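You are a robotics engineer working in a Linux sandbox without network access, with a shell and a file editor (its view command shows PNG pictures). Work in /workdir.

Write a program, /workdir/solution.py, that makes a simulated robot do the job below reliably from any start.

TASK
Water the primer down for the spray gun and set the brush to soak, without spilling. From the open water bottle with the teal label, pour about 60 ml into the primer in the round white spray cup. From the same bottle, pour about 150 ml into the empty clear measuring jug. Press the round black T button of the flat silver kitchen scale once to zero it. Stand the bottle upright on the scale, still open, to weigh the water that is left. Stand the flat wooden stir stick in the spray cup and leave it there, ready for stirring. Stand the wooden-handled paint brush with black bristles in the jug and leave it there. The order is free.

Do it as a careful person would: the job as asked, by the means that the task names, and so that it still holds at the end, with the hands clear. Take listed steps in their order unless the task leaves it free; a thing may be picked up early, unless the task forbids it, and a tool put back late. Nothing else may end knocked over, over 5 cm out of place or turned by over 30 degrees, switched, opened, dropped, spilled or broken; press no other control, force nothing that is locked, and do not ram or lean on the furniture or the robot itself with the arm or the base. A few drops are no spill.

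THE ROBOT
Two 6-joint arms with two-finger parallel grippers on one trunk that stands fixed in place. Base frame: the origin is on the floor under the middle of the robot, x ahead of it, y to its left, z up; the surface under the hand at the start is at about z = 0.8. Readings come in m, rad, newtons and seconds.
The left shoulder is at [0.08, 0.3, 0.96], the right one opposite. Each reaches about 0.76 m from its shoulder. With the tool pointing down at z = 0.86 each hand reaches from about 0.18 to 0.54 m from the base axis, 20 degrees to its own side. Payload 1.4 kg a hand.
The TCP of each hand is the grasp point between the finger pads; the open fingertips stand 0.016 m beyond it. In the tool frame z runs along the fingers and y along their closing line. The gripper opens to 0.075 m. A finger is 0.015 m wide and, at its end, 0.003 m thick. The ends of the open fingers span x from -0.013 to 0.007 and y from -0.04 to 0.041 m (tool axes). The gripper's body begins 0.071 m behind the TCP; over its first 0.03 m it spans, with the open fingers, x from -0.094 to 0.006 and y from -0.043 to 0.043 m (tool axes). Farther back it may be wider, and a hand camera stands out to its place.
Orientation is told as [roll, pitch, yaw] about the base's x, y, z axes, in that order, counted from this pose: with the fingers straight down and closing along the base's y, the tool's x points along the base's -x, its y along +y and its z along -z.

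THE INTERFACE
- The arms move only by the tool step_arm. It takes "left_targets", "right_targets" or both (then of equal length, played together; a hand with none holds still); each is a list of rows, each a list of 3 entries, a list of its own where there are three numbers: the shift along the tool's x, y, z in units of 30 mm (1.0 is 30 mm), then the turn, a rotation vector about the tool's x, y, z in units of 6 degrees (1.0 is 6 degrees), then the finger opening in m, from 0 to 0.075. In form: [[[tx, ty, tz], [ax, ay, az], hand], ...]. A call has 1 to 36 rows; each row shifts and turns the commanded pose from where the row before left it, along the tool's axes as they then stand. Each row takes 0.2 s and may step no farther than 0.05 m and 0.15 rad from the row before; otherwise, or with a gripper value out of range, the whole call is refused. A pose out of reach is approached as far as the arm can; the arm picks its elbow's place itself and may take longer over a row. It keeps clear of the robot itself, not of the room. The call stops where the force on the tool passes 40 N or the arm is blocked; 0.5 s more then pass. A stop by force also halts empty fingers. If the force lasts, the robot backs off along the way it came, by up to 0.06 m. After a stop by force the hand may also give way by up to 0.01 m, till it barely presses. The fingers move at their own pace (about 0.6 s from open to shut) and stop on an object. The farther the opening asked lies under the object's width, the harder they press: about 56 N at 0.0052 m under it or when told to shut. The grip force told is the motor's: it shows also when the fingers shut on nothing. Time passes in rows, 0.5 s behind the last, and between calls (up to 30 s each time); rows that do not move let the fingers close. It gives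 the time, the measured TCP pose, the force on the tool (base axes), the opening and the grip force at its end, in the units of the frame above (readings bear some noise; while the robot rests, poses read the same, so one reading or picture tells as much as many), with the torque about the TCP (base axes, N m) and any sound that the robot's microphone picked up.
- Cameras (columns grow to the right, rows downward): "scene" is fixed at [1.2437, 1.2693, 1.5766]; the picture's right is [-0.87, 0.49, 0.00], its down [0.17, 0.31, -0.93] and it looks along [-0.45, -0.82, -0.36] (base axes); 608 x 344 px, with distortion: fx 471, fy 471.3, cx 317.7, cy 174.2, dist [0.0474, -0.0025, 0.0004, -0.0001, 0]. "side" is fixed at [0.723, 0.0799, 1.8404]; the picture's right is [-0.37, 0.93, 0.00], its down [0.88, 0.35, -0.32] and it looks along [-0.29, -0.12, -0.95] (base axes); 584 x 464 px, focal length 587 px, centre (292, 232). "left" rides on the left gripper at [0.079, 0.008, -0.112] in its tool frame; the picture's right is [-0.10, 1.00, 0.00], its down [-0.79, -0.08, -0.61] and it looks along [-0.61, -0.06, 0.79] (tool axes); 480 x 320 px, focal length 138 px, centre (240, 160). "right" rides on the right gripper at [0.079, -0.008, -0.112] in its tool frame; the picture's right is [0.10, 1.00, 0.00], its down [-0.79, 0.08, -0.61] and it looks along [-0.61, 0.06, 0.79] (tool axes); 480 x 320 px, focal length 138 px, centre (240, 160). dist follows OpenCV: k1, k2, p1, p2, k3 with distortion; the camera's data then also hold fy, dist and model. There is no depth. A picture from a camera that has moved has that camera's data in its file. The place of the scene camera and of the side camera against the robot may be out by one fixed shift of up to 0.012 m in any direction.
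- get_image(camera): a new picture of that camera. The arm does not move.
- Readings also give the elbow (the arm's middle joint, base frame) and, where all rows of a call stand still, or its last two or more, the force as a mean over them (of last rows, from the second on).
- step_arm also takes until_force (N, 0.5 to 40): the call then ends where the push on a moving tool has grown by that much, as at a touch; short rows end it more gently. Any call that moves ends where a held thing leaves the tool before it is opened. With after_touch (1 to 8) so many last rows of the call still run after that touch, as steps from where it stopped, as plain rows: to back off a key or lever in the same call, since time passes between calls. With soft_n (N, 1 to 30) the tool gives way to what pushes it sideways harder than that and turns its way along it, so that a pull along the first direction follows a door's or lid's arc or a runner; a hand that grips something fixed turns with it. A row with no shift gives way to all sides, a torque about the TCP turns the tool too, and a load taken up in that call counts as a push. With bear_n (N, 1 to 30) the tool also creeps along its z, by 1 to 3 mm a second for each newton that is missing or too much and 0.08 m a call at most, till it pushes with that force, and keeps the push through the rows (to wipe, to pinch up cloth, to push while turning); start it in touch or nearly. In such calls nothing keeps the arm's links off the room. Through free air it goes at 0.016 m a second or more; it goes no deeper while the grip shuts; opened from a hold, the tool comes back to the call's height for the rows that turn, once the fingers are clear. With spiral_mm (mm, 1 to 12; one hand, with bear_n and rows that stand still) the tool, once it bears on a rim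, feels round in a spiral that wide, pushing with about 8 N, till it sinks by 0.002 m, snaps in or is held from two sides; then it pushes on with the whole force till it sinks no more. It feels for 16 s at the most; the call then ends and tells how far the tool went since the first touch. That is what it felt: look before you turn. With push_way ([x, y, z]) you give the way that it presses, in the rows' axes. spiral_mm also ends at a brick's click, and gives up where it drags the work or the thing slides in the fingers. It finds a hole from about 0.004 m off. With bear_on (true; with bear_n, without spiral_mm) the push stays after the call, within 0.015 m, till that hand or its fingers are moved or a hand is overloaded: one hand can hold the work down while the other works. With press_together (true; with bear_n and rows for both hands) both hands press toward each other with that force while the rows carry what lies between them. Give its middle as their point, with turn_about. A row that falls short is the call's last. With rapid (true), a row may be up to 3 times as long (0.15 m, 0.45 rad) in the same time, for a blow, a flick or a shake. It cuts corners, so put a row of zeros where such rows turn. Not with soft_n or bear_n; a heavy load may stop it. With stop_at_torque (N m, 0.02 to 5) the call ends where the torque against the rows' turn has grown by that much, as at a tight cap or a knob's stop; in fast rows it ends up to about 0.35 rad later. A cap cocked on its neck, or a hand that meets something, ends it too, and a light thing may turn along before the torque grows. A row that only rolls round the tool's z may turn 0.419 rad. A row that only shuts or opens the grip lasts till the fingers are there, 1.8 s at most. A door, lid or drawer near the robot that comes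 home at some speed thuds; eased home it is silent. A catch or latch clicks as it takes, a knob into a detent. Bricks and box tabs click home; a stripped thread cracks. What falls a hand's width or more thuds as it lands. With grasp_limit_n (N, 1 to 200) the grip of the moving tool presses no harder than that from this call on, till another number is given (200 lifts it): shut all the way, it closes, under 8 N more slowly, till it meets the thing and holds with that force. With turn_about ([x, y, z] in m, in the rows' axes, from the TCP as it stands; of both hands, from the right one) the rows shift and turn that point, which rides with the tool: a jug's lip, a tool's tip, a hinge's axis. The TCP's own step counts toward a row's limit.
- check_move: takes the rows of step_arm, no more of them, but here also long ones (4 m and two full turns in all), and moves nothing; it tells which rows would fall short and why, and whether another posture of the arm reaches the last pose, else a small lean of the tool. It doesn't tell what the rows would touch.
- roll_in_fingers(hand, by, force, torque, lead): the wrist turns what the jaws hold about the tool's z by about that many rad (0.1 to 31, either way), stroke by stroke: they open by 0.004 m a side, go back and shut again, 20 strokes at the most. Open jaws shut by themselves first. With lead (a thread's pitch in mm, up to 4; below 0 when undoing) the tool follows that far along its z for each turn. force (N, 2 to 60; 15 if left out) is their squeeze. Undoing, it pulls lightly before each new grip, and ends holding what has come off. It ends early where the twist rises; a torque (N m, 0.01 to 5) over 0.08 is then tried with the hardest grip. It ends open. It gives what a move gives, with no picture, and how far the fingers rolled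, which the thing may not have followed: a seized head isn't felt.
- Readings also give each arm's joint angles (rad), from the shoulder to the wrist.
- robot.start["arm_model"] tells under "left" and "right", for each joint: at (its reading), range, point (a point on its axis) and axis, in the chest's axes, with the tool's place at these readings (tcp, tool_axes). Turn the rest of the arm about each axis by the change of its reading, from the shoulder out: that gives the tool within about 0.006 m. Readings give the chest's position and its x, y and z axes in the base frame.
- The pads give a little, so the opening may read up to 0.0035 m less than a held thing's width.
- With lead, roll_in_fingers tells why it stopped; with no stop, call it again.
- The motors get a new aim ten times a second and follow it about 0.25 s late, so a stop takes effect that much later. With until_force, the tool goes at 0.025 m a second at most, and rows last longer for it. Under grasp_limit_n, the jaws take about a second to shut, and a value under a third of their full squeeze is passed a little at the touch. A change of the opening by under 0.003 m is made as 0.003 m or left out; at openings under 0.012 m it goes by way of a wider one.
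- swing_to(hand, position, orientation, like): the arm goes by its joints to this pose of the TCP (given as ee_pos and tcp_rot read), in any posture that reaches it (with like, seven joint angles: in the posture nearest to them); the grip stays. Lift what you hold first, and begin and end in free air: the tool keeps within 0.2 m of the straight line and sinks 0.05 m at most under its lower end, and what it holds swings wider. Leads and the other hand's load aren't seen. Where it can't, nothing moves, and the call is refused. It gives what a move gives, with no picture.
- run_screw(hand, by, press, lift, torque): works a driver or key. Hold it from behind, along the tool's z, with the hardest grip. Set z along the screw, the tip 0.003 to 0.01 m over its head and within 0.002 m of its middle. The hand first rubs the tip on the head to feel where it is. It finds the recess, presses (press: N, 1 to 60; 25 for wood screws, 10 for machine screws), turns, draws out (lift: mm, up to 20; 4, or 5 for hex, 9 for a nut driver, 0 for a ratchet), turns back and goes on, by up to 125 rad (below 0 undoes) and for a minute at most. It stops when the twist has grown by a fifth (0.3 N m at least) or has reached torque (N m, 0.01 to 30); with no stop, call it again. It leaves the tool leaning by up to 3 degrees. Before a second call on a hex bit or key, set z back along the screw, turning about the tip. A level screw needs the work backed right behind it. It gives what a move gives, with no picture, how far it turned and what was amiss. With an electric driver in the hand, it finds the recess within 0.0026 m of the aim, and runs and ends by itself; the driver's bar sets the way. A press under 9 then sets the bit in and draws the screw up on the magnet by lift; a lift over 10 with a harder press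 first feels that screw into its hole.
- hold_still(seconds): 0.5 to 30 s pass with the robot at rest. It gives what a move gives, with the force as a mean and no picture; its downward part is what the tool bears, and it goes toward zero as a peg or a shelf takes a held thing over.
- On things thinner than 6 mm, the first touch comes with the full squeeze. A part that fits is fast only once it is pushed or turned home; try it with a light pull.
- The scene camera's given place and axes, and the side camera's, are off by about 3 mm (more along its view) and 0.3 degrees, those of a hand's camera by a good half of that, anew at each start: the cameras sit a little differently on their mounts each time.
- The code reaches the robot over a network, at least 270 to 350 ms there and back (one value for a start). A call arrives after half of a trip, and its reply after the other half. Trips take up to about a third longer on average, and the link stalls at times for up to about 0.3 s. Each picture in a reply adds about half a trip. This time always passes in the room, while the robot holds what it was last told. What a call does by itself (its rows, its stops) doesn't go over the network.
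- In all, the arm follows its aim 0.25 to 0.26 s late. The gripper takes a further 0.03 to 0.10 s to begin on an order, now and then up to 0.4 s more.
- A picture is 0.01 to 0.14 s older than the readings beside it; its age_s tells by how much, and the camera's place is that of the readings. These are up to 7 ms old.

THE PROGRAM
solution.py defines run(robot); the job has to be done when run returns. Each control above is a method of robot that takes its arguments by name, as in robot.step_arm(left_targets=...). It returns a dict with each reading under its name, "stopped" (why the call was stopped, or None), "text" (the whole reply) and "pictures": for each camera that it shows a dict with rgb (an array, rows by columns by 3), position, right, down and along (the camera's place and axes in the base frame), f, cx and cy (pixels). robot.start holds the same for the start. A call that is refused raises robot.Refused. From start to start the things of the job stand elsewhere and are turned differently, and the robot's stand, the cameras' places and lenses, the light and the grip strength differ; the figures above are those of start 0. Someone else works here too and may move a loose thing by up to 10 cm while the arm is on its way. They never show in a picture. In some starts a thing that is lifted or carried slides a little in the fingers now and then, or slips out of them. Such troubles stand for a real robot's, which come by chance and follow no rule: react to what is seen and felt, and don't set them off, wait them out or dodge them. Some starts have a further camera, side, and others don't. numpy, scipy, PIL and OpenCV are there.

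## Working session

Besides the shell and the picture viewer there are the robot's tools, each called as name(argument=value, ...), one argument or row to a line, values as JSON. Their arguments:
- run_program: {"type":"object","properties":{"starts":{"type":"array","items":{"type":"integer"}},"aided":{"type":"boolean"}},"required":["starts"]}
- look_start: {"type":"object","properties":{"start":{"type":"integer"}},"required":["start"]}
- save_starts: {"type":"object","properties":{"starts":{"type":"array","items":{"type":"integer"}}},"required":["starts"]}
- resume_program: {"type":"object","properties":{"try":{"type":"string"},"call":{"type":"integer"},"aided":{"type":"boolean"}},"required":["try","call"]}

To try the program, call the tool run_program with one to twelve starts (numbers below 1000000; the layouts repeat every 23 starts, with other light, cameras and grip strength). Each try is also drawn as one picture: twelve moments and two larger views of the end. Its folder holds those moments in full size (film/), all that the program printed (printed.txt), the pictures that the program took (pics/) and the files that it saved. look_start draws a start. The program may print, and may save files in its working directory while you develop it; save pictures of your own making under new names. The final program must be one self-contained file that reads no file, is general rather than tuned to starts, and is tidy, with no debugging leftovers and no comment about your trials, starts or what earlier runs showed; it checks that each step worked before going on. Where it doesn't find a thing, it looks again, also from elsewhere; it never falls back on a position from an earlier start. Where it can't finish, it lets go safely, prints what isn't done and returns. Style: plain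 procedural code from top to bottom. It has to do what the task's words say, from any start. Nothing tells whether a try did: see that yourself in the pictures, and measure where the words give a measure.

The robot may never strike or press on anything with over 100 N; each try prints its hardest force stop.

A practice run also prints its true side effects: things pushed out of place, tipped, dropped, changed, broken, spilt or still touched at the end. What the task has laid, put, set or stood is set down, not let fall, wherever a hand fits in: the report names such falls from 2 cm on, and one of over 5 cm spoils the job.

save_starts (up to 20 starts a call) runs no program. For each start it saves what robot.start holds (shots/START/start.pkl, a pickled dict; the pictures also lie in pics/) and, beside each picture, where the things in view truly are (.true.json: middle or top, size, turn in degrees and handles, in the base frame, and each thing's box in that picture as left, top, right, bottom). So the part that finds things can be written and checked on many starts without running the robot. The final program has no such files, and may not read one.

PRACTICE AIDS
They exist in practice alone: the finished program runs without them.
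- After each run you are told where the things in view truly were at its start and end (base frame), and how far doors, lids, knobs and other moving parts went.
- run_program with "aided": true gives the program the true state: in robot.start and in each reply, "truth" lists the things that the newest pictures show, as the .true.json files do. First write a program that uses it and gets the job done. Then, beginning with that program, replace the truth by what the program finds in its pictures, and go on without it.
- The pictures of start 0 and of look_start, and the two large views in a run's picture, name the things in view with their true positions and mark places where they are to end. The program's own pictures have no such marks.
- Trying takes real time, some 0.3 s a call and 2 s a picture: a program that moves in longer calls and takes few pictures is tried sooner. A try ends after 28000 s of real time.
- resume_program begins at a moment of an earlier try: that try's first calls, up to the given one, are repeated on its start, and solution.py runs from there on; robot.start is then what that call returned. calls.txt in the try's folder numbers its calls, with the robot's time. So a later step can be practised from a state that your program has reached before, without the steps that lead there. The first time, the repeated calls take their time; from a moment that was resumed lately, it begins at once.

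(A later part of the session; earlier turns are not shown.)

run_program(
  starts=[2306,2313,2308,2318,2307,2301,2309,2310],
  aided=true,
)

```text
start 2306: the program ran to its end; ended at 652 s after 241 calls; force stops 0; side effects: none; picture: runs/022_start2306/film.png
truly, at the start (base frame, m): kitchen scale tare button middle [0.504, 0.225, 0.819], slid to -0.0 (shut 0.0, open 0.002); water bottle middle [0.75, 0.052, 0.9], turned -29.0 degrees; spray cup middle [0.585, 0.085, 0.859], turned 93.0 degrees; measuring jug middle [0.593, -0.089, 0.872], turned -161.0 degrees; kitchen scale pan top [0.608, 0.28, 0.818], turned -90.0 degrees; stir stick middle [0.47, 0.08, 0.802], turned -90.0 degrees; paint brush middle [0.469, -0.215, 0.808], turned -180.0 degrees; water bottle cap middle [0.46, 0.32, 0.805], turned -90.0 degrees; kitchen scale middle [0.59, 0.28, 0.809], turned -90.0 degrees
truly, at the end (base frame, m): kitchen scale tare button middle [0.504, 0.225, 0.819], slid to -0.0 (shut 0.0, open 0.002); water bottle middle [0.609, 0.279, 0.917], turned -16.0 degrees; spray cup middle [0.585, 0.085, 0.859], turned 93.0 degrees; measuring jug middle [0.593, -0.089, 0.872], turned -161.0 degrees; kitchen scale pan top [0.608, 0.28, 0.818], turned -90.0 degrees; stir stick middle [0.629, 0.093, 0.936], turned -168.0 degrees; paint brush middle [0.639, -0.062, 0.909], turned -131.0 degrees; water bottle cap middle [0.46, 0.32, 0.805], turned -90.0 degrees; kitchen scale middle [0.59, 0.28, 0.809], turned -90.0 degrees
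truly, parts that move: kitchen scale tare button slides from 0 (shut) to 2 (open) mm: -0 at the start, -0 to 1.2 on the way, -0 at the end
By the scale, the jug got 148 ml and the cup 65 ml.

start 2313: the program ran to its end; ended at 398 s after 153 calls; force stops 0; side effects: none; picture: runs/022_start2313/film.png
truly, at the start (base frame, m): kitchen scale tare button middle [0.454, 0.175, 0.819], slid to -0.0 (shut 0.0, open 0.002); water bottle middle [0.822, 0.172, 0.9], turned -114.0 degrees; spray cup middle [0.506, 0.047, 0.859], turned -87.0 degrees; measuring jug middle [0.599, -0.135, 0.873], turned -158.0 degrees; kitchen scale pan top [0.558, 0.23, 0.818], turned -90.0 degrees; stir stick middle [0.371, 0.025, 0.802], turned -86.0 degrees; paint brush middle [0.419, -0.265, 0.808], turned -180.0 degrees; water bottle cap middle [0.41, 0.27, 0.805], turned -90.0 degrees; kitchen scale middle [0.54, 0.23, 0.809], turned -90.0 degrees
truly, at the end (base frame, m): kitchen scale tare button middle [0.451, 0.176, 0.819], slid to -0.0 (shut 0.0, open 0.002); water bottle middle [0.838, 0.175, 0.9], turned -127.0 degrees; spray cup middle [0.506, 0.047, 0.859], turned -87.0 degrees; measuring jug middle [0.6, -0.135, 0.873], turned -158.0 degrees; kitchen scale pan top [0.555, 0.23, 0.818], turned -91.0 degrees; stir stick middle [0.531, 0.079, 0.933], turned -127.0 degrees; paint brush middle [0.635, -0.12, 0.899], turned -166.0 degrees; water bottle cap middle [0.41, 0.27, 0.805], turned -90.0 degrees; kitchen scale middle [0.537, 0.23, 0.809], turned -91.0 degrees
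truly, parts that move: kitchen scale tare button slides from 0 (shut) to 2 (open) mm: -0 at the start, -0 to 2 on the way, -0 at the end
Mishap: the fingers missed the bottle
Mishap: no room to take the bottle
Mishap: no room to take the bottle
Mishap: no room to take the bottle
Mishap: no room to take the bottle
Mishap: no room to take the bottle
Mishap: no room to take the bottle
Mishap: no room to take the bottle
Not done: pouring and weighing the water
Mishap: no room to take the bottle
Mishap: no room to take the bottle
Mishap: no room to take the bottle
Mishap: no room to take the bottle
Mishap: no room to take the bottle
Mishap: no room to take the bottle
Mishap: no room to take the bottle
Mishap: no room to take the bottle
Not done: leaving the bottle on the scale
By the scale, the jug got 0 ml and the cup 0 ml.

start 2308: the program ran to its end; ended at 703 s after 262 calls; force stops 0; side effects: none; picture: runs/022_start2308/film.png
truly, at the start (base frame, m): kitchen scale tare button middle [0.354, 0.075, 0.819], slid to -0.0 (shut 0.0, open 0.002); water bottle middle [0.688, 0.101, 0.9], turned 180.0 degrees; spray cup middle [0.466, -0.057, 0.859], turned -90.0 degrees; measuring jug middle [0.483, -0.216, 0.872], turned 5.0 degrees; kitchen scale pan top [0.458, 0.13, 0.818], turned -90.0 degrees; stir stick middle [0.277, -0.093, 0.802], turned -96.0 degrees; paint brush middle [0.319, -0.365, 0.808], turned -180.0 degrees; water bottle cap middle [0.31, 0.17, 0.805], turned -90.0 degrees; kitchen scale middle [0.44, 0.13, 0.809], turned -90.0 degrees
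truly, at the end (base frame, m): kitchen scale tare button middle [0.354, 0.075, 0.819], slid to -0.0 (shut 0.0, open 0.002); water bottle middle [0.462, 0.13, 0.917], turned -125.0 degrees; spray cup middle [0.466, -0.057, 0.859], turned -89.0 degrees; measuring jug middle [0.483, -0.216, 0.872], turned 5.0 degrees; kitchen scale pan top [0.458, 0.13, 0.818], turned -90.0 degrees; stir stick middle [0.51, -0.056, 0.936], turned -179.0 degrees; paint brush middle [0.474, -0.198, 0.9], turned -108.0 degrees; water bottle cap middle [0.31, 0.17, 0.805], turned -90.0 degrees; kitchen scale middle [0.44, 0.13, 0.809], turned -90.0 degrees
truly, parts that move: kitchen scale tare button slides from 0 (shut) to 2 (open) mm: -0 at the start, -0 to 2 on the way, -0 at the end
Mishap: the stick is not where it was
Mishap: the arm cannot reach there
By the scale, the jug got 146 ml and the cup 61 ml.

start 2318: the program ran to its end; ended at 788 s after 303 calls; force stops 0; side effects: none; picture: runs/022_start2318/film.png
truly, at the start (base frame, m): kitchen scale tare button middle [0.454, 0.275, 0.819], slid to -0.0 (shut 0.0, open 0.002); water bottle middle [0.776, 0.256, 0.9], turned 130.0 degrees; spray cup middle [0.493, 0.141, 0.859], turned 26.0 degrees; measuring jug middle [0.608, -0.044, 0.873], turned 176.0 degrees; kitchen scale pan top [0.558, 0.33, 0.818], turned -90.0 degrees; stir stick middle [0.373, 0.171, 0.802], turned -95.0 degrees; paint brush middle [0.419, -0.165, 0.808], turned -180.0 degrees; water bottle cap middle [0.41, 0.37, 0.805], turned -90.0 degrees; kitchen scale middle [0.54, 0.33, 0.809], turned -90.0 degrees
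truly, at the end (base frame, m): kitchen scale tare button middle [0.454, 0.275, 0.819], slid to -0.0 (shut 0.0, open 0.002); water bottle middle [0.566, 0.333, 0.918], turned -85.0 degrees; spray cup middle [0.493, 0.141, 0.859], turned 26.0 degrees; measuring jug middle [0.61, -0.043, 0.873], turned 175.0 degrees; kitchen scale pan top [0.558, 0.33, 0.818], turned -90.0 degrees; stir stick middle [0.535, 0.157, 0.936], turned -160.0 degrees; paint brush middle [0.643, -0.035, 0.9], turned -153.0 degrees; water bottle cap middle [0.41, 0.37, 0.805], turned -90.0 degrees; kitchen scale middle [0.54, 0.33, 0.809], turned -90.0 degrees
truly, parts that move: kitchen scale tare button slides from 0 (shut) to 2 (open) mm: -0 at the start, -0 to 1.2 on the way, -0 at the end; spray gun trigger turns from 0 (shut) to 15 (open) degrees: -0 at the start, -0 to -0 on the way, -0 at the end
By the scale, the jug got 145 ml and the cup 60 ml.

start 2307: the program ran to its end; ended at 616 s after 236 calls; force stops 0; side effects: none; picture: runs/022_start2307/film.png
truly, at the start (base frame, m): kitchen scale tare button middle [0.354, 0.175, 0.819], slid to -0.0 (shut 0.0, open 0.002); water bottle middle [0.682, 0.081, 0.9], turned -138.0 degrees; spray cup middle [0.469, 0.045, 0.859], turned -4.0 degrees; measuring jug middle [0.462, -0.116, 0.872], turned 176.0 degrees; kitchen scale pan top [0.458, 0.23, 0.818], turned -90.0 degrees; stir stick middle [0.327, -0.027, 0.802], turned -89.0 degrees; paint brush middle [0.319, -0.265, 0.808], turned -180.0 degrees; kitchen scale middle [0.44, 0.23, 0.809], turned -90.0 degrees; water bottle cap middle [0.31, 0.27, 0.805], turned -90.0 degrees; paint can key middle [0.834, 0.271, 0.803], turned -51.0 degrees
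truly, at the end (base frame, m): kitchen scale tare button middle [0.354, 0.175, 0.819], slid to -0.0 (shut 0.0, open 0.002); water bottle middle [0.467, 0.229, 0.918], turned -54.0 degrees; spray cup middle [0.469, 0.045, 0.859], turned -4.0 degrees; measuring jug middle [0.462, -0.116, 0.872], turned 176.0 degrees; kitchen scale pan top [0.458, 0.23, 0.818], turned -90.0 degrees; stir stick middle [0.514, 0.04, 0.937], turned 171.0 degrees; paint brush middle [0.479, -0.096, 0.9], turned -101.0 degrees; water bottle cap middle [0.31, 0.27, 0.805], turned -90.0 degrees; kitchen scale middle [0.44, 0.23, 0.809], turned -90.0 degrees
truly, parts that move: kitchen scale tare button slides from 0 (shut) to 2 (open) mm: -0 at the start, -0 to 2 on the way, -0 at the end
By the scale, the jug got 145 ml and the cup 61 ml.

start 2301: the program ran to its end; ended at 624 s after 236 calls; force stops 0; side effects: none; picture: runs/022_start2301/film.png
truly, at the start (base frame, m): kitchen scale tare button middle [0.454, 0.225, 0.819], slid to -0.0 (shut 0.0, open 0.002); water bottle middle [0.723, 0.149, 0.9], turned 26.0 degrees; spray cup middle [0.577, 0.085, 0.86], turned 79.0 degrees; measuring jug middle [0.57, -0.125, 0.872], turned -90.0 degrees; kitchen scale pan top [0.558, 0.28, 0.818], turned -90.0 degrees; stir stick middle [0.388, 0.124, 0.802], turned 92.0 degrees; paint brush middle [0.419, -0.215, 0.808], turned -180.0 degrees; water bottle cap middle [0.41, 0.32, 0.805], turned -90.0 degrees; kitchen scale middle [0.54, 0.28, 0.809], turned -90.0 degrees
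truly, at the end (base frame, m): kitchen scale tare button middle [0.454, 0.225, 0.819], slid to -0.0 (shut 0.0, open 0.002); water bottle middle [0.561, 0.282, 0.918], turned 75.0 degrees; spray cup middle [0.577, 0.085, 0.86], turned 79.0 degrees; measuring jug middle [0.57, -0.124, 0.872], turned -90.0 degrees; kitchen scale pan top [0.558, 0.28, 0.818], turned -90.0 degrees; stir stick middle [0.62, 0.088, 0.935], turned -177.0 degrees; paint brush middle [0.595, -0.093, 0.905], turned -148.0 degrees; water bottle cap middle [0.41, 0.32, 0.805], turned -90.0 degrees; kitchen scale middle [0.54, 0.28, 0.809], turned -90.0 degrees
truly, parts that move: kitchen scale tare button slides from 0 (shut) to 2 (open) mm: -0 at the start, -0 to 2 on the way, -0 at the end
By the scale, the jug got 143 ml and the cup 61 ml.

start 2309: the program ran to its end; ended at 616 s after 235 calls; force stops 0; side effects: none; picture: runs/022_start2309/film.png
truly, at the start (base frame, m): kitchen scale tare button middle [0.404, 0.225, 0.819], slid to -0.0 (shut 0.0, open 0.002); water bottle middle [0.753, 0.195, 0.9], turned -165.0 degrees; spray cup middle [0.551, 0.07, 0.86], turned -41.0 degrees; measuring jug middle [0.52, -0.125, 0.872], turned -90.0 degrees; kitchen scale pan top [0.508, 0.28, 0.818], turned -90.0 degrees; stir stick middle [0.37, 0.08, 0.802], turned -90.0 degrees; paint brush middle [0.369, -0.215, 0.808], turned -180.0 degrees; water bottle cap middle [0.36, 0.32, 0.805], turned -90.0 degrees; kitchen scale middle [0.49, 0.28, 0.809], turned -90.0 degrees
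truly, at the end (base frame, m): kitchen scale tare button middle [0.404, 0.225, 0.819], slid to -0.0 (shut 0.0, open 0.002); water bottle middle [0.512, 0.281, 0.917], turned 155.0 degrees; spray cup middle [0.551, 0.07, 0.86], turned -41.0 degrees; measuring jug middle [0.52, -0.125, 0.872], turned -90.0 degrees; kitchen scale pan top [0.508, 0.28, 0.818], turned -90.0 degrees; stir stick middle [0.596, 0.07, 0.937], turned 179.0 degrees; paint brush middle [0.527, -0.089, 0.9], turned -118.0 degrees; water bottle cap middle [0.36, 0.32, 0.805], turned -90.0 degrees; kitchen scale middle [0.49, 0.28, 0.809], turned -90.0 degrees
truly, parts that move: kitchen scale tare button slides from 0 (shut) to 2 (open) mm: -0 at the start, -0 to 1.9 on the way, -0 at the end
By the scale, the jug got 149 ml and the cup 59 ml.

start 2310: the program ran to its end; ended at 594 s after 234 calls; force stops 0; side effects: none; picture: runs/022_start2310/film.png
truly, at the start (base frame, m): kitchen scale tare button middle [0.354, 0.175, 0.819], slid to -0.0 (shut 0.0, open 0.002); water bottle middle [0.659, 0.017, 0.9], turned 136.0 degrees; spray cup middle [0.416, 0.049, 0.859], turned -166.0 degrees; measuring jug middle [0.47, -0.175, 0.872], turned -90.0 degrees; kitchen scale pan top [0.458, 0.23, 0.818], turned -90.0 degrees; stir stick middle [0.272, 0.062, 0.802], turned 96.0 degrees; paint brush middle [0.319, -0.265, 0.808], turned -180.0 degrees; kitchen scale middle [0.44, 0.23, 0.809], turned -90.0 degrees; water bottle cap middle [0.31, 0.27, 0.805], turned -90.0 degrees; paint can key middle [0.834, 0.271, 0.803], turned -51.0 degrees
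truly, at the end (base frame, m): kitchen scale tare button middle [0.354, 0.175, 0.819], slid to -0.0 (shut 0.0, open 0.002); water bottle middle [0.468, 0.228, 0.918], turned 106.0 degrees; spray cup middle [0.416, 0.049, 0.859], turned -166.0 degrees; measuring jug middle [0.47, -0.175, 0.872], turned -90.0 degrees; kitchen scale pan top [0.458, 0.23, 0.818], turned -90.0 degrees; stir stick middle [0.454, 0.06, 0.932], turned -163.0 degrees; paint brush middle [0.492, -0.168, 0.901], turned 175.0 degrees; water bottle cap middle [0.31, 0.27, 0.805], turned -90.0 degrees; kitchen scale middle [0.44, 0.23, 0.809], turned -90.0 degrees
truly, parts that move: kitchen scale tare button slides from 0 (shut) to 2 (open) mm: -0 at the start, -0 to 2 on the way, -0 at the end
By the scale, the jug got 142 ml and the cup 63 ml.
```

```bash
cd /workdir; grep -E "POURED|WEIGH|TROUBLE|^ *!|END" runs/022_start23{06,08,18,07,01,09,10}/out.txt | sed 's/runs.022_start//; s/.out.txt//' | cut -c1-150; echo; grep -n -A40 "> take_bottle" runs/022_start2313/out.txt | head -70 | cut -c1-220
```

```text
2306: ! 17 ['heard: click']
2306:WEIGH 346 {'jug': 0, 'cup': 0} bias 0.0
2306: POURED ('jug', 110.0)
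2306:WEIGH 230 {'jug': 116, 'cup': 0} bias -0.31
2306: POURED ('jug', 28.799999999999997)
2306:WEIGH 198 {'jug': 148, 'cup': 0} bias -0.47
2306: POURED ('cup', 47.0)
2306:WEIGH 151 {'jug': 148, 'cup': 47} bias -0.47
2306: POURED ('cup', 13)
2306:WEIGH 133 {'jug': 148, 'cup': 65} bias -0.76
2306:END {'jug': 148, 'cup': 65} 133 t 643.9 real 1992 calls 242
2308: ! 16 ['heard: click']
2308:WEIGH 346 {'jug': 0, 'cup': 0} bias 0.0
2308: POURED ('jug', 110.0)
2308:WEIGH 214 {'jug': 132, 'cup': 0} bias -1.13
2308: POURED ('jug', 17.6)
2308:WEIGH 200 {'jug': 146, 'cup': 0} bias -0.94
2308: POURED ('cup', 47.0)
2308:WEIGH 169 {'jug': 146, 'cup': 31} bias -0.07
2308: POURED ('cup', 25.299999999999997)
2308:WEIGH 139 {'jug': 146, 'cup': 61} bias -0.34
2308:   TROUBLE the stick is not where it was
2308:  TROUBLE the stick is not where it was
2308: TROUBLE the stick is not where it was
2308: TROUBLE the arm cannot reach there
2308:END {'jug': 146, 'cup': 61} 139 t 696.0 real 2084 calls 263
2318: ! 16 ['heard: click']
2318:WEIGH 346 {'jug': 0, 'cup': 0} bias 0.0
2318: POURED ('jug', 110.0)
2318:WEIGH 221 {'jug': 125, 'cup': 0} bias -0.77
2318: POURED ('jug', 22.5)
2318:WEIGH 201 {'jug': 145, 'cup': 0} bias -0.64
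2318: POURED ('cup', 47.0)
2318:WEIGH 160 {'jug': 145, 'cup': 41} bias -0.31
2318: POURED None
2318:WEIGH 160 {'jug': 145, 'cup': 41} bias -0.31
2318: POURED None
2318:WEIGH 160 {'jug': 145, 'cup': 41} bias -0.31
2318: POURED None
2318:WEIGH 160 {'jug': 145, 'cup': 41} bias -0.31
2318: POURED ('cup', 18.299999999999997)
2318:WEIGH 141 {'jug': 145, 'cup': 60} bias -0.35
2318:END {'jug': 145, 'cup': 60} 141 t 780.1 real 2503 calls 304
2307: ! 16 ['heard: click']
2307:WEIGH 346 {'jug': 0, 'cup': 0} bias 0.0
2307: POURED ('jug', 110.0)
2307:WEIGH 219 {'jug': 127, 'cup': 0} bias -0.87
2307: POURED ('jug', 21.099999999999998)
2307:WEIGH 201 {'jug': 145, 'cup': 0} bias -0.71
2307: POURED ('cup', 47.0)
2307:WEIGH 149 {'jug': 145, 'cup': 52} bias -0.99
2307: POURED ('cup', 8)
2307:WEIGH 140 {'jug': 145, 'cup': 61} bias -1.05
2307:END {'jug': 145, 'cup': 61} 140 t 608.7 real 2043 calls 237
2301: ! 16 ['heard: click']
2301:WEIGH 346 {'jug': 0, 'cup': 0} bias 0.0
2301: POURED ('jug', 110.0)
2301:WEIGH 212 {'jug': 134, 'cup': 0} bias -1.23
2301: POURED ('jug', 16)
2301:WEIGH 203 {'jug': 143, 'cup': 0} bias -0.87
2301: POURED ('cup', 47.0)
2301:WEIGH 164 {'jug': 143, 'cup': 39} bias -0.43
2301: POURED ('cup', 19.7)
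2301:WEIGH 142 {'jug': 143, 'cup': 61} bias -0.56
2301:END {'jug': 143, 'cup': 61} 142 t 616.2 real 1945 calls 237
2309: ! 16 ['heard: click']
2309:WEIGH 346 {'jug': 0, 'cup': 0} bias 0.0
2309: POURED ('jug', 110.0)
2309:WEIGH 214 {'jug': 132, 'cup': 0} bias -1.13
2309: POURED ('jug', 17.6)
2309:WEIGH 197 {'jug': 149, 'cup': 0} bias -1.1
2309: POURED ('cup', 47.0)
2309:WEIGH 154 {'jug': 149, 'cup': 43} bias -0.88
2309: POURED ('cup', 16.9)
2309:WEIGH 138 {'jug': 149, 'cup': 59} bias -0.83
2309:END {'jug': 149, 'cup': 59} 138 t 608.6 real 1952 calls 236
2310: ! 16 ['heard: click']
2310:WEIGH 346 {'jug': 0, 'cup': 0} bias 0.0
2310: POURED ('jug', 110.0)
2310:WEIGH 227 {'jug': 119, 'cup': 0} bias -0.46
2310: POURED ('jug', 26.7)
2310:WEIGH 204 {'jug': 142, 'cup': 0} bias -0.27
2310: POURED ('cup', 47.0)
2310:WEIGH 159 {'jug': 142, 'cup': 45} bias -0.16
2310: POURED ('cup', 15)
2310:WEIGH 141 {'jug': 142, 'cup': 63} bias -0.33
2310:END {'jug': 142, 'cup': 63} 141 t 586.4 real 1964 calls 235

26:> take_bottle #18 t=48.7 real=80
27- plan [-0.164  0.017  0.125  0.016] cost 19.07
28-   l #18 n=18 at [0.699 0.195 0.957] err [-2 -1 -2] [ 0.   0.  -0.3] op 0.075 0.1 F [-4.8, 0.7, 1.7]
29- survey sca 0.77/76[-1  3] bot 0.59/148[-3  3] cup 0.62/122[0 3] jug 0.41/196 sti 0.78/114[-1  2] bru 0.58/111[-2  7] 
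30- fit bottle left21 q=0.47 w=134 moved [ 0 -1 -1] [0.1 0.1 0. ] | vs truth [-3  2 -1] tilt 0.1/0
31-   l #22 n=8 at [0.748 0.187 0.926] err [ 0  0 -2] [ 0.   0.2 -0.2] op 0.075 0.1 F [-6.7, 0.6, 2.2]
32- fit bottle left23 q=0.51 w=154 moved [-1 -1 -2] [ 0.4  0.1 -0. ] | vs truth [-4  2 -2] tilt 0.4/0
33- plan [-0.164  0.017  0.125  0.015] cost 17.19
34-   l #24 n=9 at [0.808 0.177 0.925] err [ -2   0 -17] [ 0.4  2.4 -0.2] op 0.075 0.0 F [-0.3, 0.4, 0.2]
35-   l #25 n=1 at [0.808 0.177 0.925] err [ 0  0 -9] [ 0.4  0.8 -0.2] op 0.0 0.1 F [-2.3, 0.6, 0.4]
36-   l #26 n=3 at [0.808 0.177 0.925] err [ 0  0 -9] [ 0.4  0.8 -0.2] op 0.0 0.1 F [-1.5, -0.2, -0.2]
37-   l #27 n=1 at [0.808 0.177 0.925] err [ 0  0 -9] [ 0.4  0.8 -0.2] op 0.075 0.0 F [-2.8, 0.5, 0.9]
38- TROUBLE the fingers missed the bottle
39-> recover #28 t=70.8 real=214
40- plan [0.094 0.072] cost 3.43
41-   l #28 n=14 at [0.716 0.192 0.999] err [ -4   0 -13] [ 0.5  0.8 -0.3] op 0.075 0.0 F [-5.2, 0.4, -2.6]
42- > park left #29 t=74.6 real=238
43-    l #29 n=23 at [0.29 0.45 1.05] err [-3 -2 -2] [-0.1  0.4  0.7] op 0.075 0.2 F [2.8, 0.4, 1.2]
44- plan [0. 0.] cost 0.00
45- > park right #31 t=81.2 real=245
46- survey sca 0.80/126>0.80[0 4] bot 0.52/135>0.53[-3  3] cup 0.59/135>0.60[0 3] jug 0.41/196>0.41 sti 0.74/154>0.74[-1  3] bru 0.58/111>0.58[-1  7] 
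47:> take_bottle #33 t=81.2 real=257
48- plan [-0.151  0.     0.125  0.018] cost 394.35
49- TROUBLE no room to take the bottle
50-> recover #33 t=81.2 real=258
51- plan [0. 0.] cost 0.00
52- > park left #33 t=81.2 real=258
53- plan [0. 0.] cost 0.00
54- > park right #33 t=81.2 real=258
55- survey sca 0.80/126>0.80[0 4] bot 0.53/135>0.53[-3  3] cup 0.60/135>0.60[0 3] jug 0.41/196>0.41 sti 0.74/154>0.74[-1  3] bru 0.58/111>0.58[-1  7] 
56:> take_bottle #35 t=81.2 real=277
57- plan [-0.151  0.     0.125  0.018] cost 394.37
58- TROUBLE no room to take the bottle
59-> recover #35 t=81.2 real=277
60- plan [0. 0.] cost 0.00
61- > park left #35 t=81.2 real=277
62- plan [0. 0.] cost 0.00
63- > park right #35 t=81.2 real=277
64- survey sca 0.80/126>0.80[0 4] bot 0.52/135>0.52[-3  3] cup 0.59/135>0.59[0 3] jug 0.41/196>0.41 sti 0.74/154>0.74[-1  3] bru 0.58/111>0.58[-1  7] 
65:> take_bottle #37 t=81.2 real=296
66- plan [-0.151  0.     0.125  0.018] cost 394.38
67- TROUBLE no room to take the bottle
68-> recover #37 t=81.2 real=296
69- plan [0. 0.] cost 0.00
70- > park left #37 t=81.2 real=296
71- plan [0. 0.] cost 0.00
72- > park right #37 t=81.2 real=297
73- survey sca 0.80/126>0.80[0 4] bot 0.52/135>0.52[-3  3] cup 0.59/135>0.59[0 3] jug 0.41/196>0.41 sti 0.74/154>0.74[-1  3] bru 0.58/111>0.58[-2  7] 
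74:> take_bottle #39 t=81.2 real=315
75- plan [-0.151  0.     0.125  0.018] cost 394.41
76- TROUBLE no room to take the bottle
77-> recover #39 t=81.2 real=315
78- plan [0. 0.] cost 0.00
79- > park left #39 t=81.2 real=316
80- plan [0. 0.] cost 0.00
81- > park right #39 t=81.2 real=316
82- survey sca 0.80/126>0.80[0 4] bot 0.52/135>0.52[-3  3] cup 0.59/135>0.59[0 3] jug 0.41/196>0.41 sti 0.74/154>0.74[-1  3] bru 0.58/111>0.58[-2  7] 
83:> take_bottle #41 t=81.2 real=333
84- plan [-0.161  0.004  0.125  0.018] cost 394.44
85- TROUBLE no room to take the bottle
86-> recover #41 t=81.2 real=333
87- plan [0. 0.] cost 0.00
88- > park left #41 t=81.2 real=334
89- plan [0. 0.] cost 0.00
90- > park right #41 t=81.2 real=334
91- survey sca 0.80/126>0.80[0 4] bot 0.52/135>0.52[-3  3] cup 0.60/135>0.60[0 3] jug 0.41/196>0.41 sti 0.74/154>0.74[-1  3] bru 0.58/111>0.58[-1  7] 
92:> take_bottle #43 t=81.2 real=351
93- plan [-0.148  0.     0.125  0.018] cost 394.49
94- TROUBLE no room to take the bottle
95-> recover #43 t=81.2 real=351
```

View /workdir/runs/022_start2313/film.png

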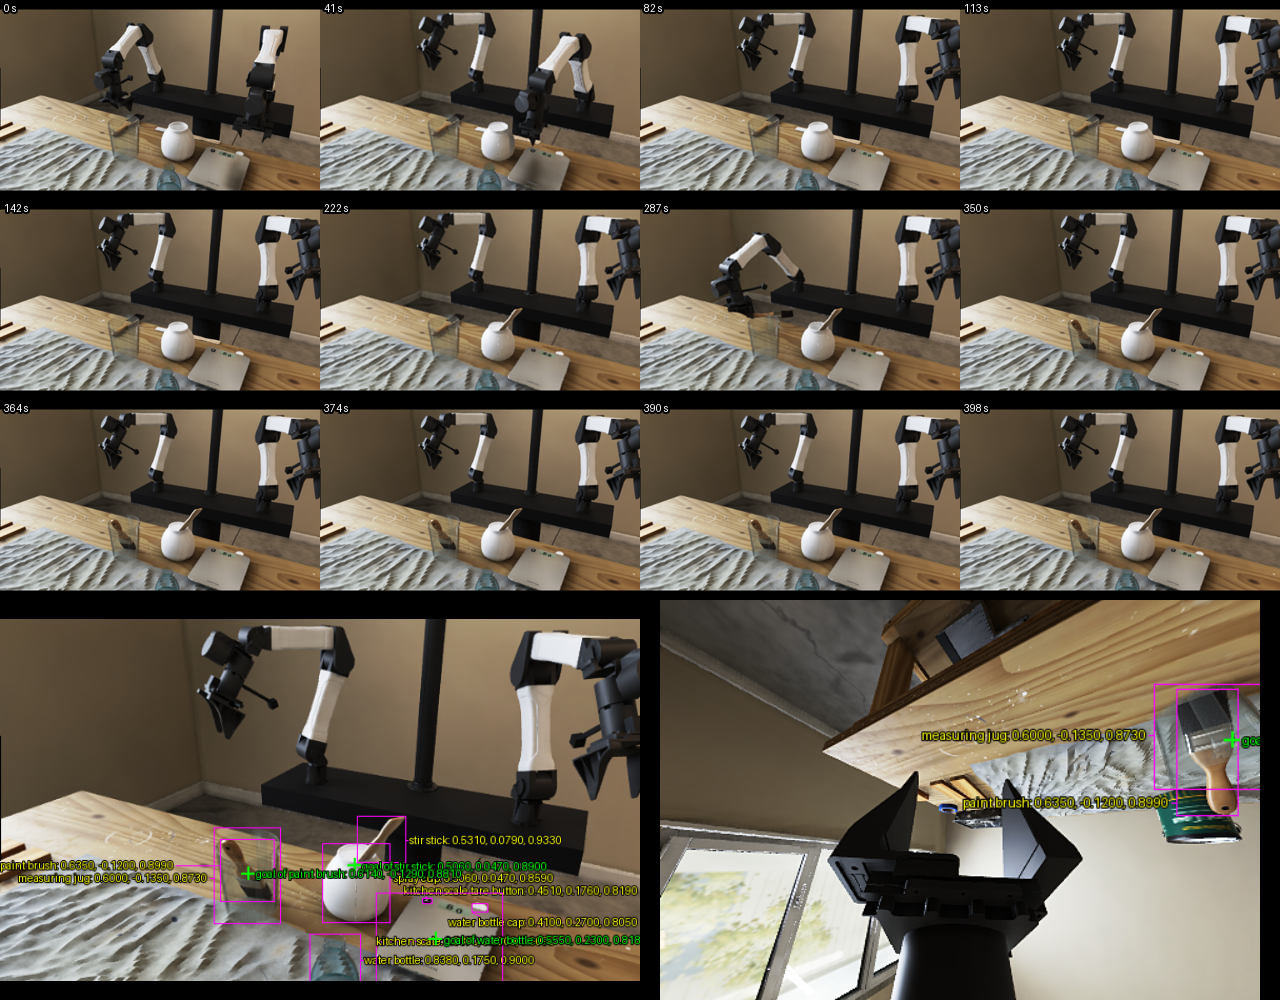

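```bash
cd /workdir && for r in 016_start13 017_start13 018_start13 019_start13; do echo == $r; grep -m1 -A16 "> take_bottle" runs/$r/out.txt | cut -c1-190; done; echo; grep -m1 -A16 "> take_bottle" runs/022_start2306/out.txt | cut -c1-190
```

```text
== 016_start13
> take_bottle #18 t=45.7 real=46
 plan [-0.149  0.017  0.125  0.011] cost 11.86
   l #18 n=18 at [0.7   0.193 0.957] err [ 0  0 -2] [0.2 0.5 0.1] op 0.0749 0.1 F [-1.2, -0.7, 1.3]
 survey sca 0.60/98>0.61[-4  1] bot 0.59/239[-6  4] cup 0.61/86[-4  1] jug 0.37/144 sti 0.84/132[-5  3] bru 0.64/59[-5  6] 
 fit bottle left21 q=0.72 w=128 moved [25  0  1] [-0.1 -1.9  0. ] | vs truth [19  4  1] tilt 1.9/0
   l #22 n=11 at [0.774 0.186 0.926] err [-1  1 -1] [0.1 0.2 0.2] op 0.0749 0.1 F [-12.4, 1.6, 1.1]
 fit bottle left23 q=0.70 w=157 moved [-2  0  6] [-0.3 -1.1  0. ] | vs truth [17  4  6] tilt 1.1/0
 TROUBLE the arm cannot reach there
> recover #24 t=56.8 real=57
 plan [0.    0.075] cost 0.84
   l #24 n=10 at [0.774 0.186 1.001] err [ 0  1 -5] [ 0.3  0.5 -0.1] op 0.0749 0.1 F [2.4, -0.2, -1.7]
 > park left #25 t=60.4 real=59
    l #25 n=26 at [0.29 0.45 1.05] err [-2 -2 -1] [0.  0.1 0.5] op 0.0749 0.1 F [2.7, 1.2, 1.0]
 plan [0. 0.] cost 0.00
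 > park right #27 t=67.5 real=64
 survey sca 0.63/129[-4  1] bot 0.07/240>0.59[-7  4] cup 0.54/133>0.54[-5  2] jug 0.32/172>0.32 sti 0.81/136[-5  3] bru 0.51/101>0.51[-5  6] ['bottle']
> take_bottle #29 t=67.5 real=69
== 017_start13
> take_bottle #18 t=45.4 real=48
 plan [-0.185  0.021  0.125  0.012] cost 12.43
   l #18 n=18 at [0.7   0.198 0.957] err [-1  0 -2] [0.1 0.4 0.1] op 0.0749 0.0 F [-3.4, 0.4, 2.2]
 survey sca 0.60/102[-3  1] bot 0.59/239[-6  4] cup 0.60/87[-4  1] jug 0.36/145 sti 0.83/129[-4  2] bru 0.64/59[-5  6] 
 fit bottle left21 q=0.49 w=135 moved [-1  1 -4] [-0.3  0.1  0. ] | vs truth [-8  5 -4] tilt 0.3/0
   l #22 n=8 at [0.749 0.188 0.926] err [-2  1  1] [0.1 0.2 0.2] op 0.0749 0.0 F [-7.6, 0.7, 0.8]
 fit bottle left23 q=0.56 w=154 moved [ 0  0 -3] [-0.5  0.8 -0. ] | vs truth [-6  4 -3] tilt 0.9/0
   l #24 n=9 at [0.808 0.177 0.925] err [ -2   0 -15] [ 0.4  2.  -0. ] op 0.0749 0.1 F [5.5, -0.6, -1.4]
   l #25 n=1 at [0.808 0.177 0.925] err [ 3 -2 31] [-0.6 -4.8 -0.2] op 0.0482 7.9 F [8.3, -1.3, 0.8]
   l #26 n=3 at [0.808 0.177 0.925] err [ 3 -2 36] [-0.7 -6.  -0.1] op 0.0482 7.8 F [7.7, -1.5, 1.1]
   l #27 n=5 at [0.808 0.177 0.925] err [ 3 -3 42] [-0.8 -6.8 -0.1] op 0.0482 7.5 F [10.2, -1.0, -2.0]
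   l #28 n=9 at [0.793 0.18  0.985] err [ 0 -1 26] [-0.3 -4.3  0.1] op 0.0482 7.5 F [-7.6, 1.1, -3.7]
> stand_bottle scale #29 t=66.5 real=137
 plan [0.449] cost 0.95
 plan bent cost 0.26
 ! 29 ['stopped in row 1 (left hand): the held thing left the tool; the commanded pose is now the measured one']
 TROUBLE the arm was stopped: stopped in row 1 (left hand): the held thing left the tool; the commanded pose is now the measured one
== 018_start13
== 019_start13

> take_bottle #19 t=44.7 real=73
 plan [-0.857  0.126  0.125  0.002] cost 8.22
 plan bent cost 0.08
   l #19 n=20 at [0.673 0.138 0.969] err [-1  0 -2] [0.1 0.4 0. ] op 0.0745 0.0 F [2.5, -0.3, 1.4]
 survey sca 0.65/96[-5 15] bot 0.48/213[-7  5] cup 0.48/130[-3  3] jug 0.42/148 sti 0.85/147[-3  4] bru 0.60/105[-2  6] 
 fit bottle left22 q=0.67 w=137 moved [ 7  7 -8] [-0.2  0.3  0. ] | vs truth [ 0 11 -8] tilt 0.3/0
   l #23 n=9 at [0.706 0.1   0.932] err [-1  1  0] [-0.1  0.4 -0. ] op 0.0745 0.1 F [-9.7, 1.5, 1.2]
 fit bottle left24 q=0.68 w=157 moved [-1 -4  0] [-0.2  0.4  0. ] | vs truth [-8  1  0] tilt 0.4/0
 plan [-0.857  0.126  0.125  0.003] cost 9.62
   l #25 n=9 at [0.744 0.056 0.925] err [0 1 0] [ 0.1  0.3 -0. ] op 0.0745 0.1 F [-10.3, 3.0, 0.3]
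   l #26 n=1 at [0.744 0.056 0.925] err [ 0  0 -2] [0.1 0.5 0.1] op 0.0572 8.1 F [-7.7, 1.1, 0.8]
   l #27 n=3 at [0.744 0.056 0.925] err [ 0  0 -2] [0.1 0.5 0.1] op 0.0572 7.1 F [-7.5, 1.6, 1.2]
   l #28 n=5 at [0.744 0.056 0.925] err [ 0 -1  1] [-0.2  0.   0.2] op 0.0572 8.2 F [5.1, -0.9, -3.3]
   l #29 n=9 at [0.735 0.067 0.987] err [ -1   1 -16] [0.2 2.2 0.2] op 0.0572 8.2 F [-1.8, -0.3, -5.9]
 fit bottle side30+scene31 q=0.47 w=175 moved [-4 -2  0] [-0. -3. -0.] | vs truth [-10   6   2] tilt 2.4/2
 fit bottle side30+scene31 q=0.47 w=173 moved [ -5  -1 -12] [-0.  -3.9  0. ] | vs truth [-11   6   3] tilt 3.2/2
 fit bottle side30+scene31 q=0.45 w=165 moved [0 0 0] [ 0.  -0.2  0. ] | vs truth [-11   7   3] tilt 3.4/2
```

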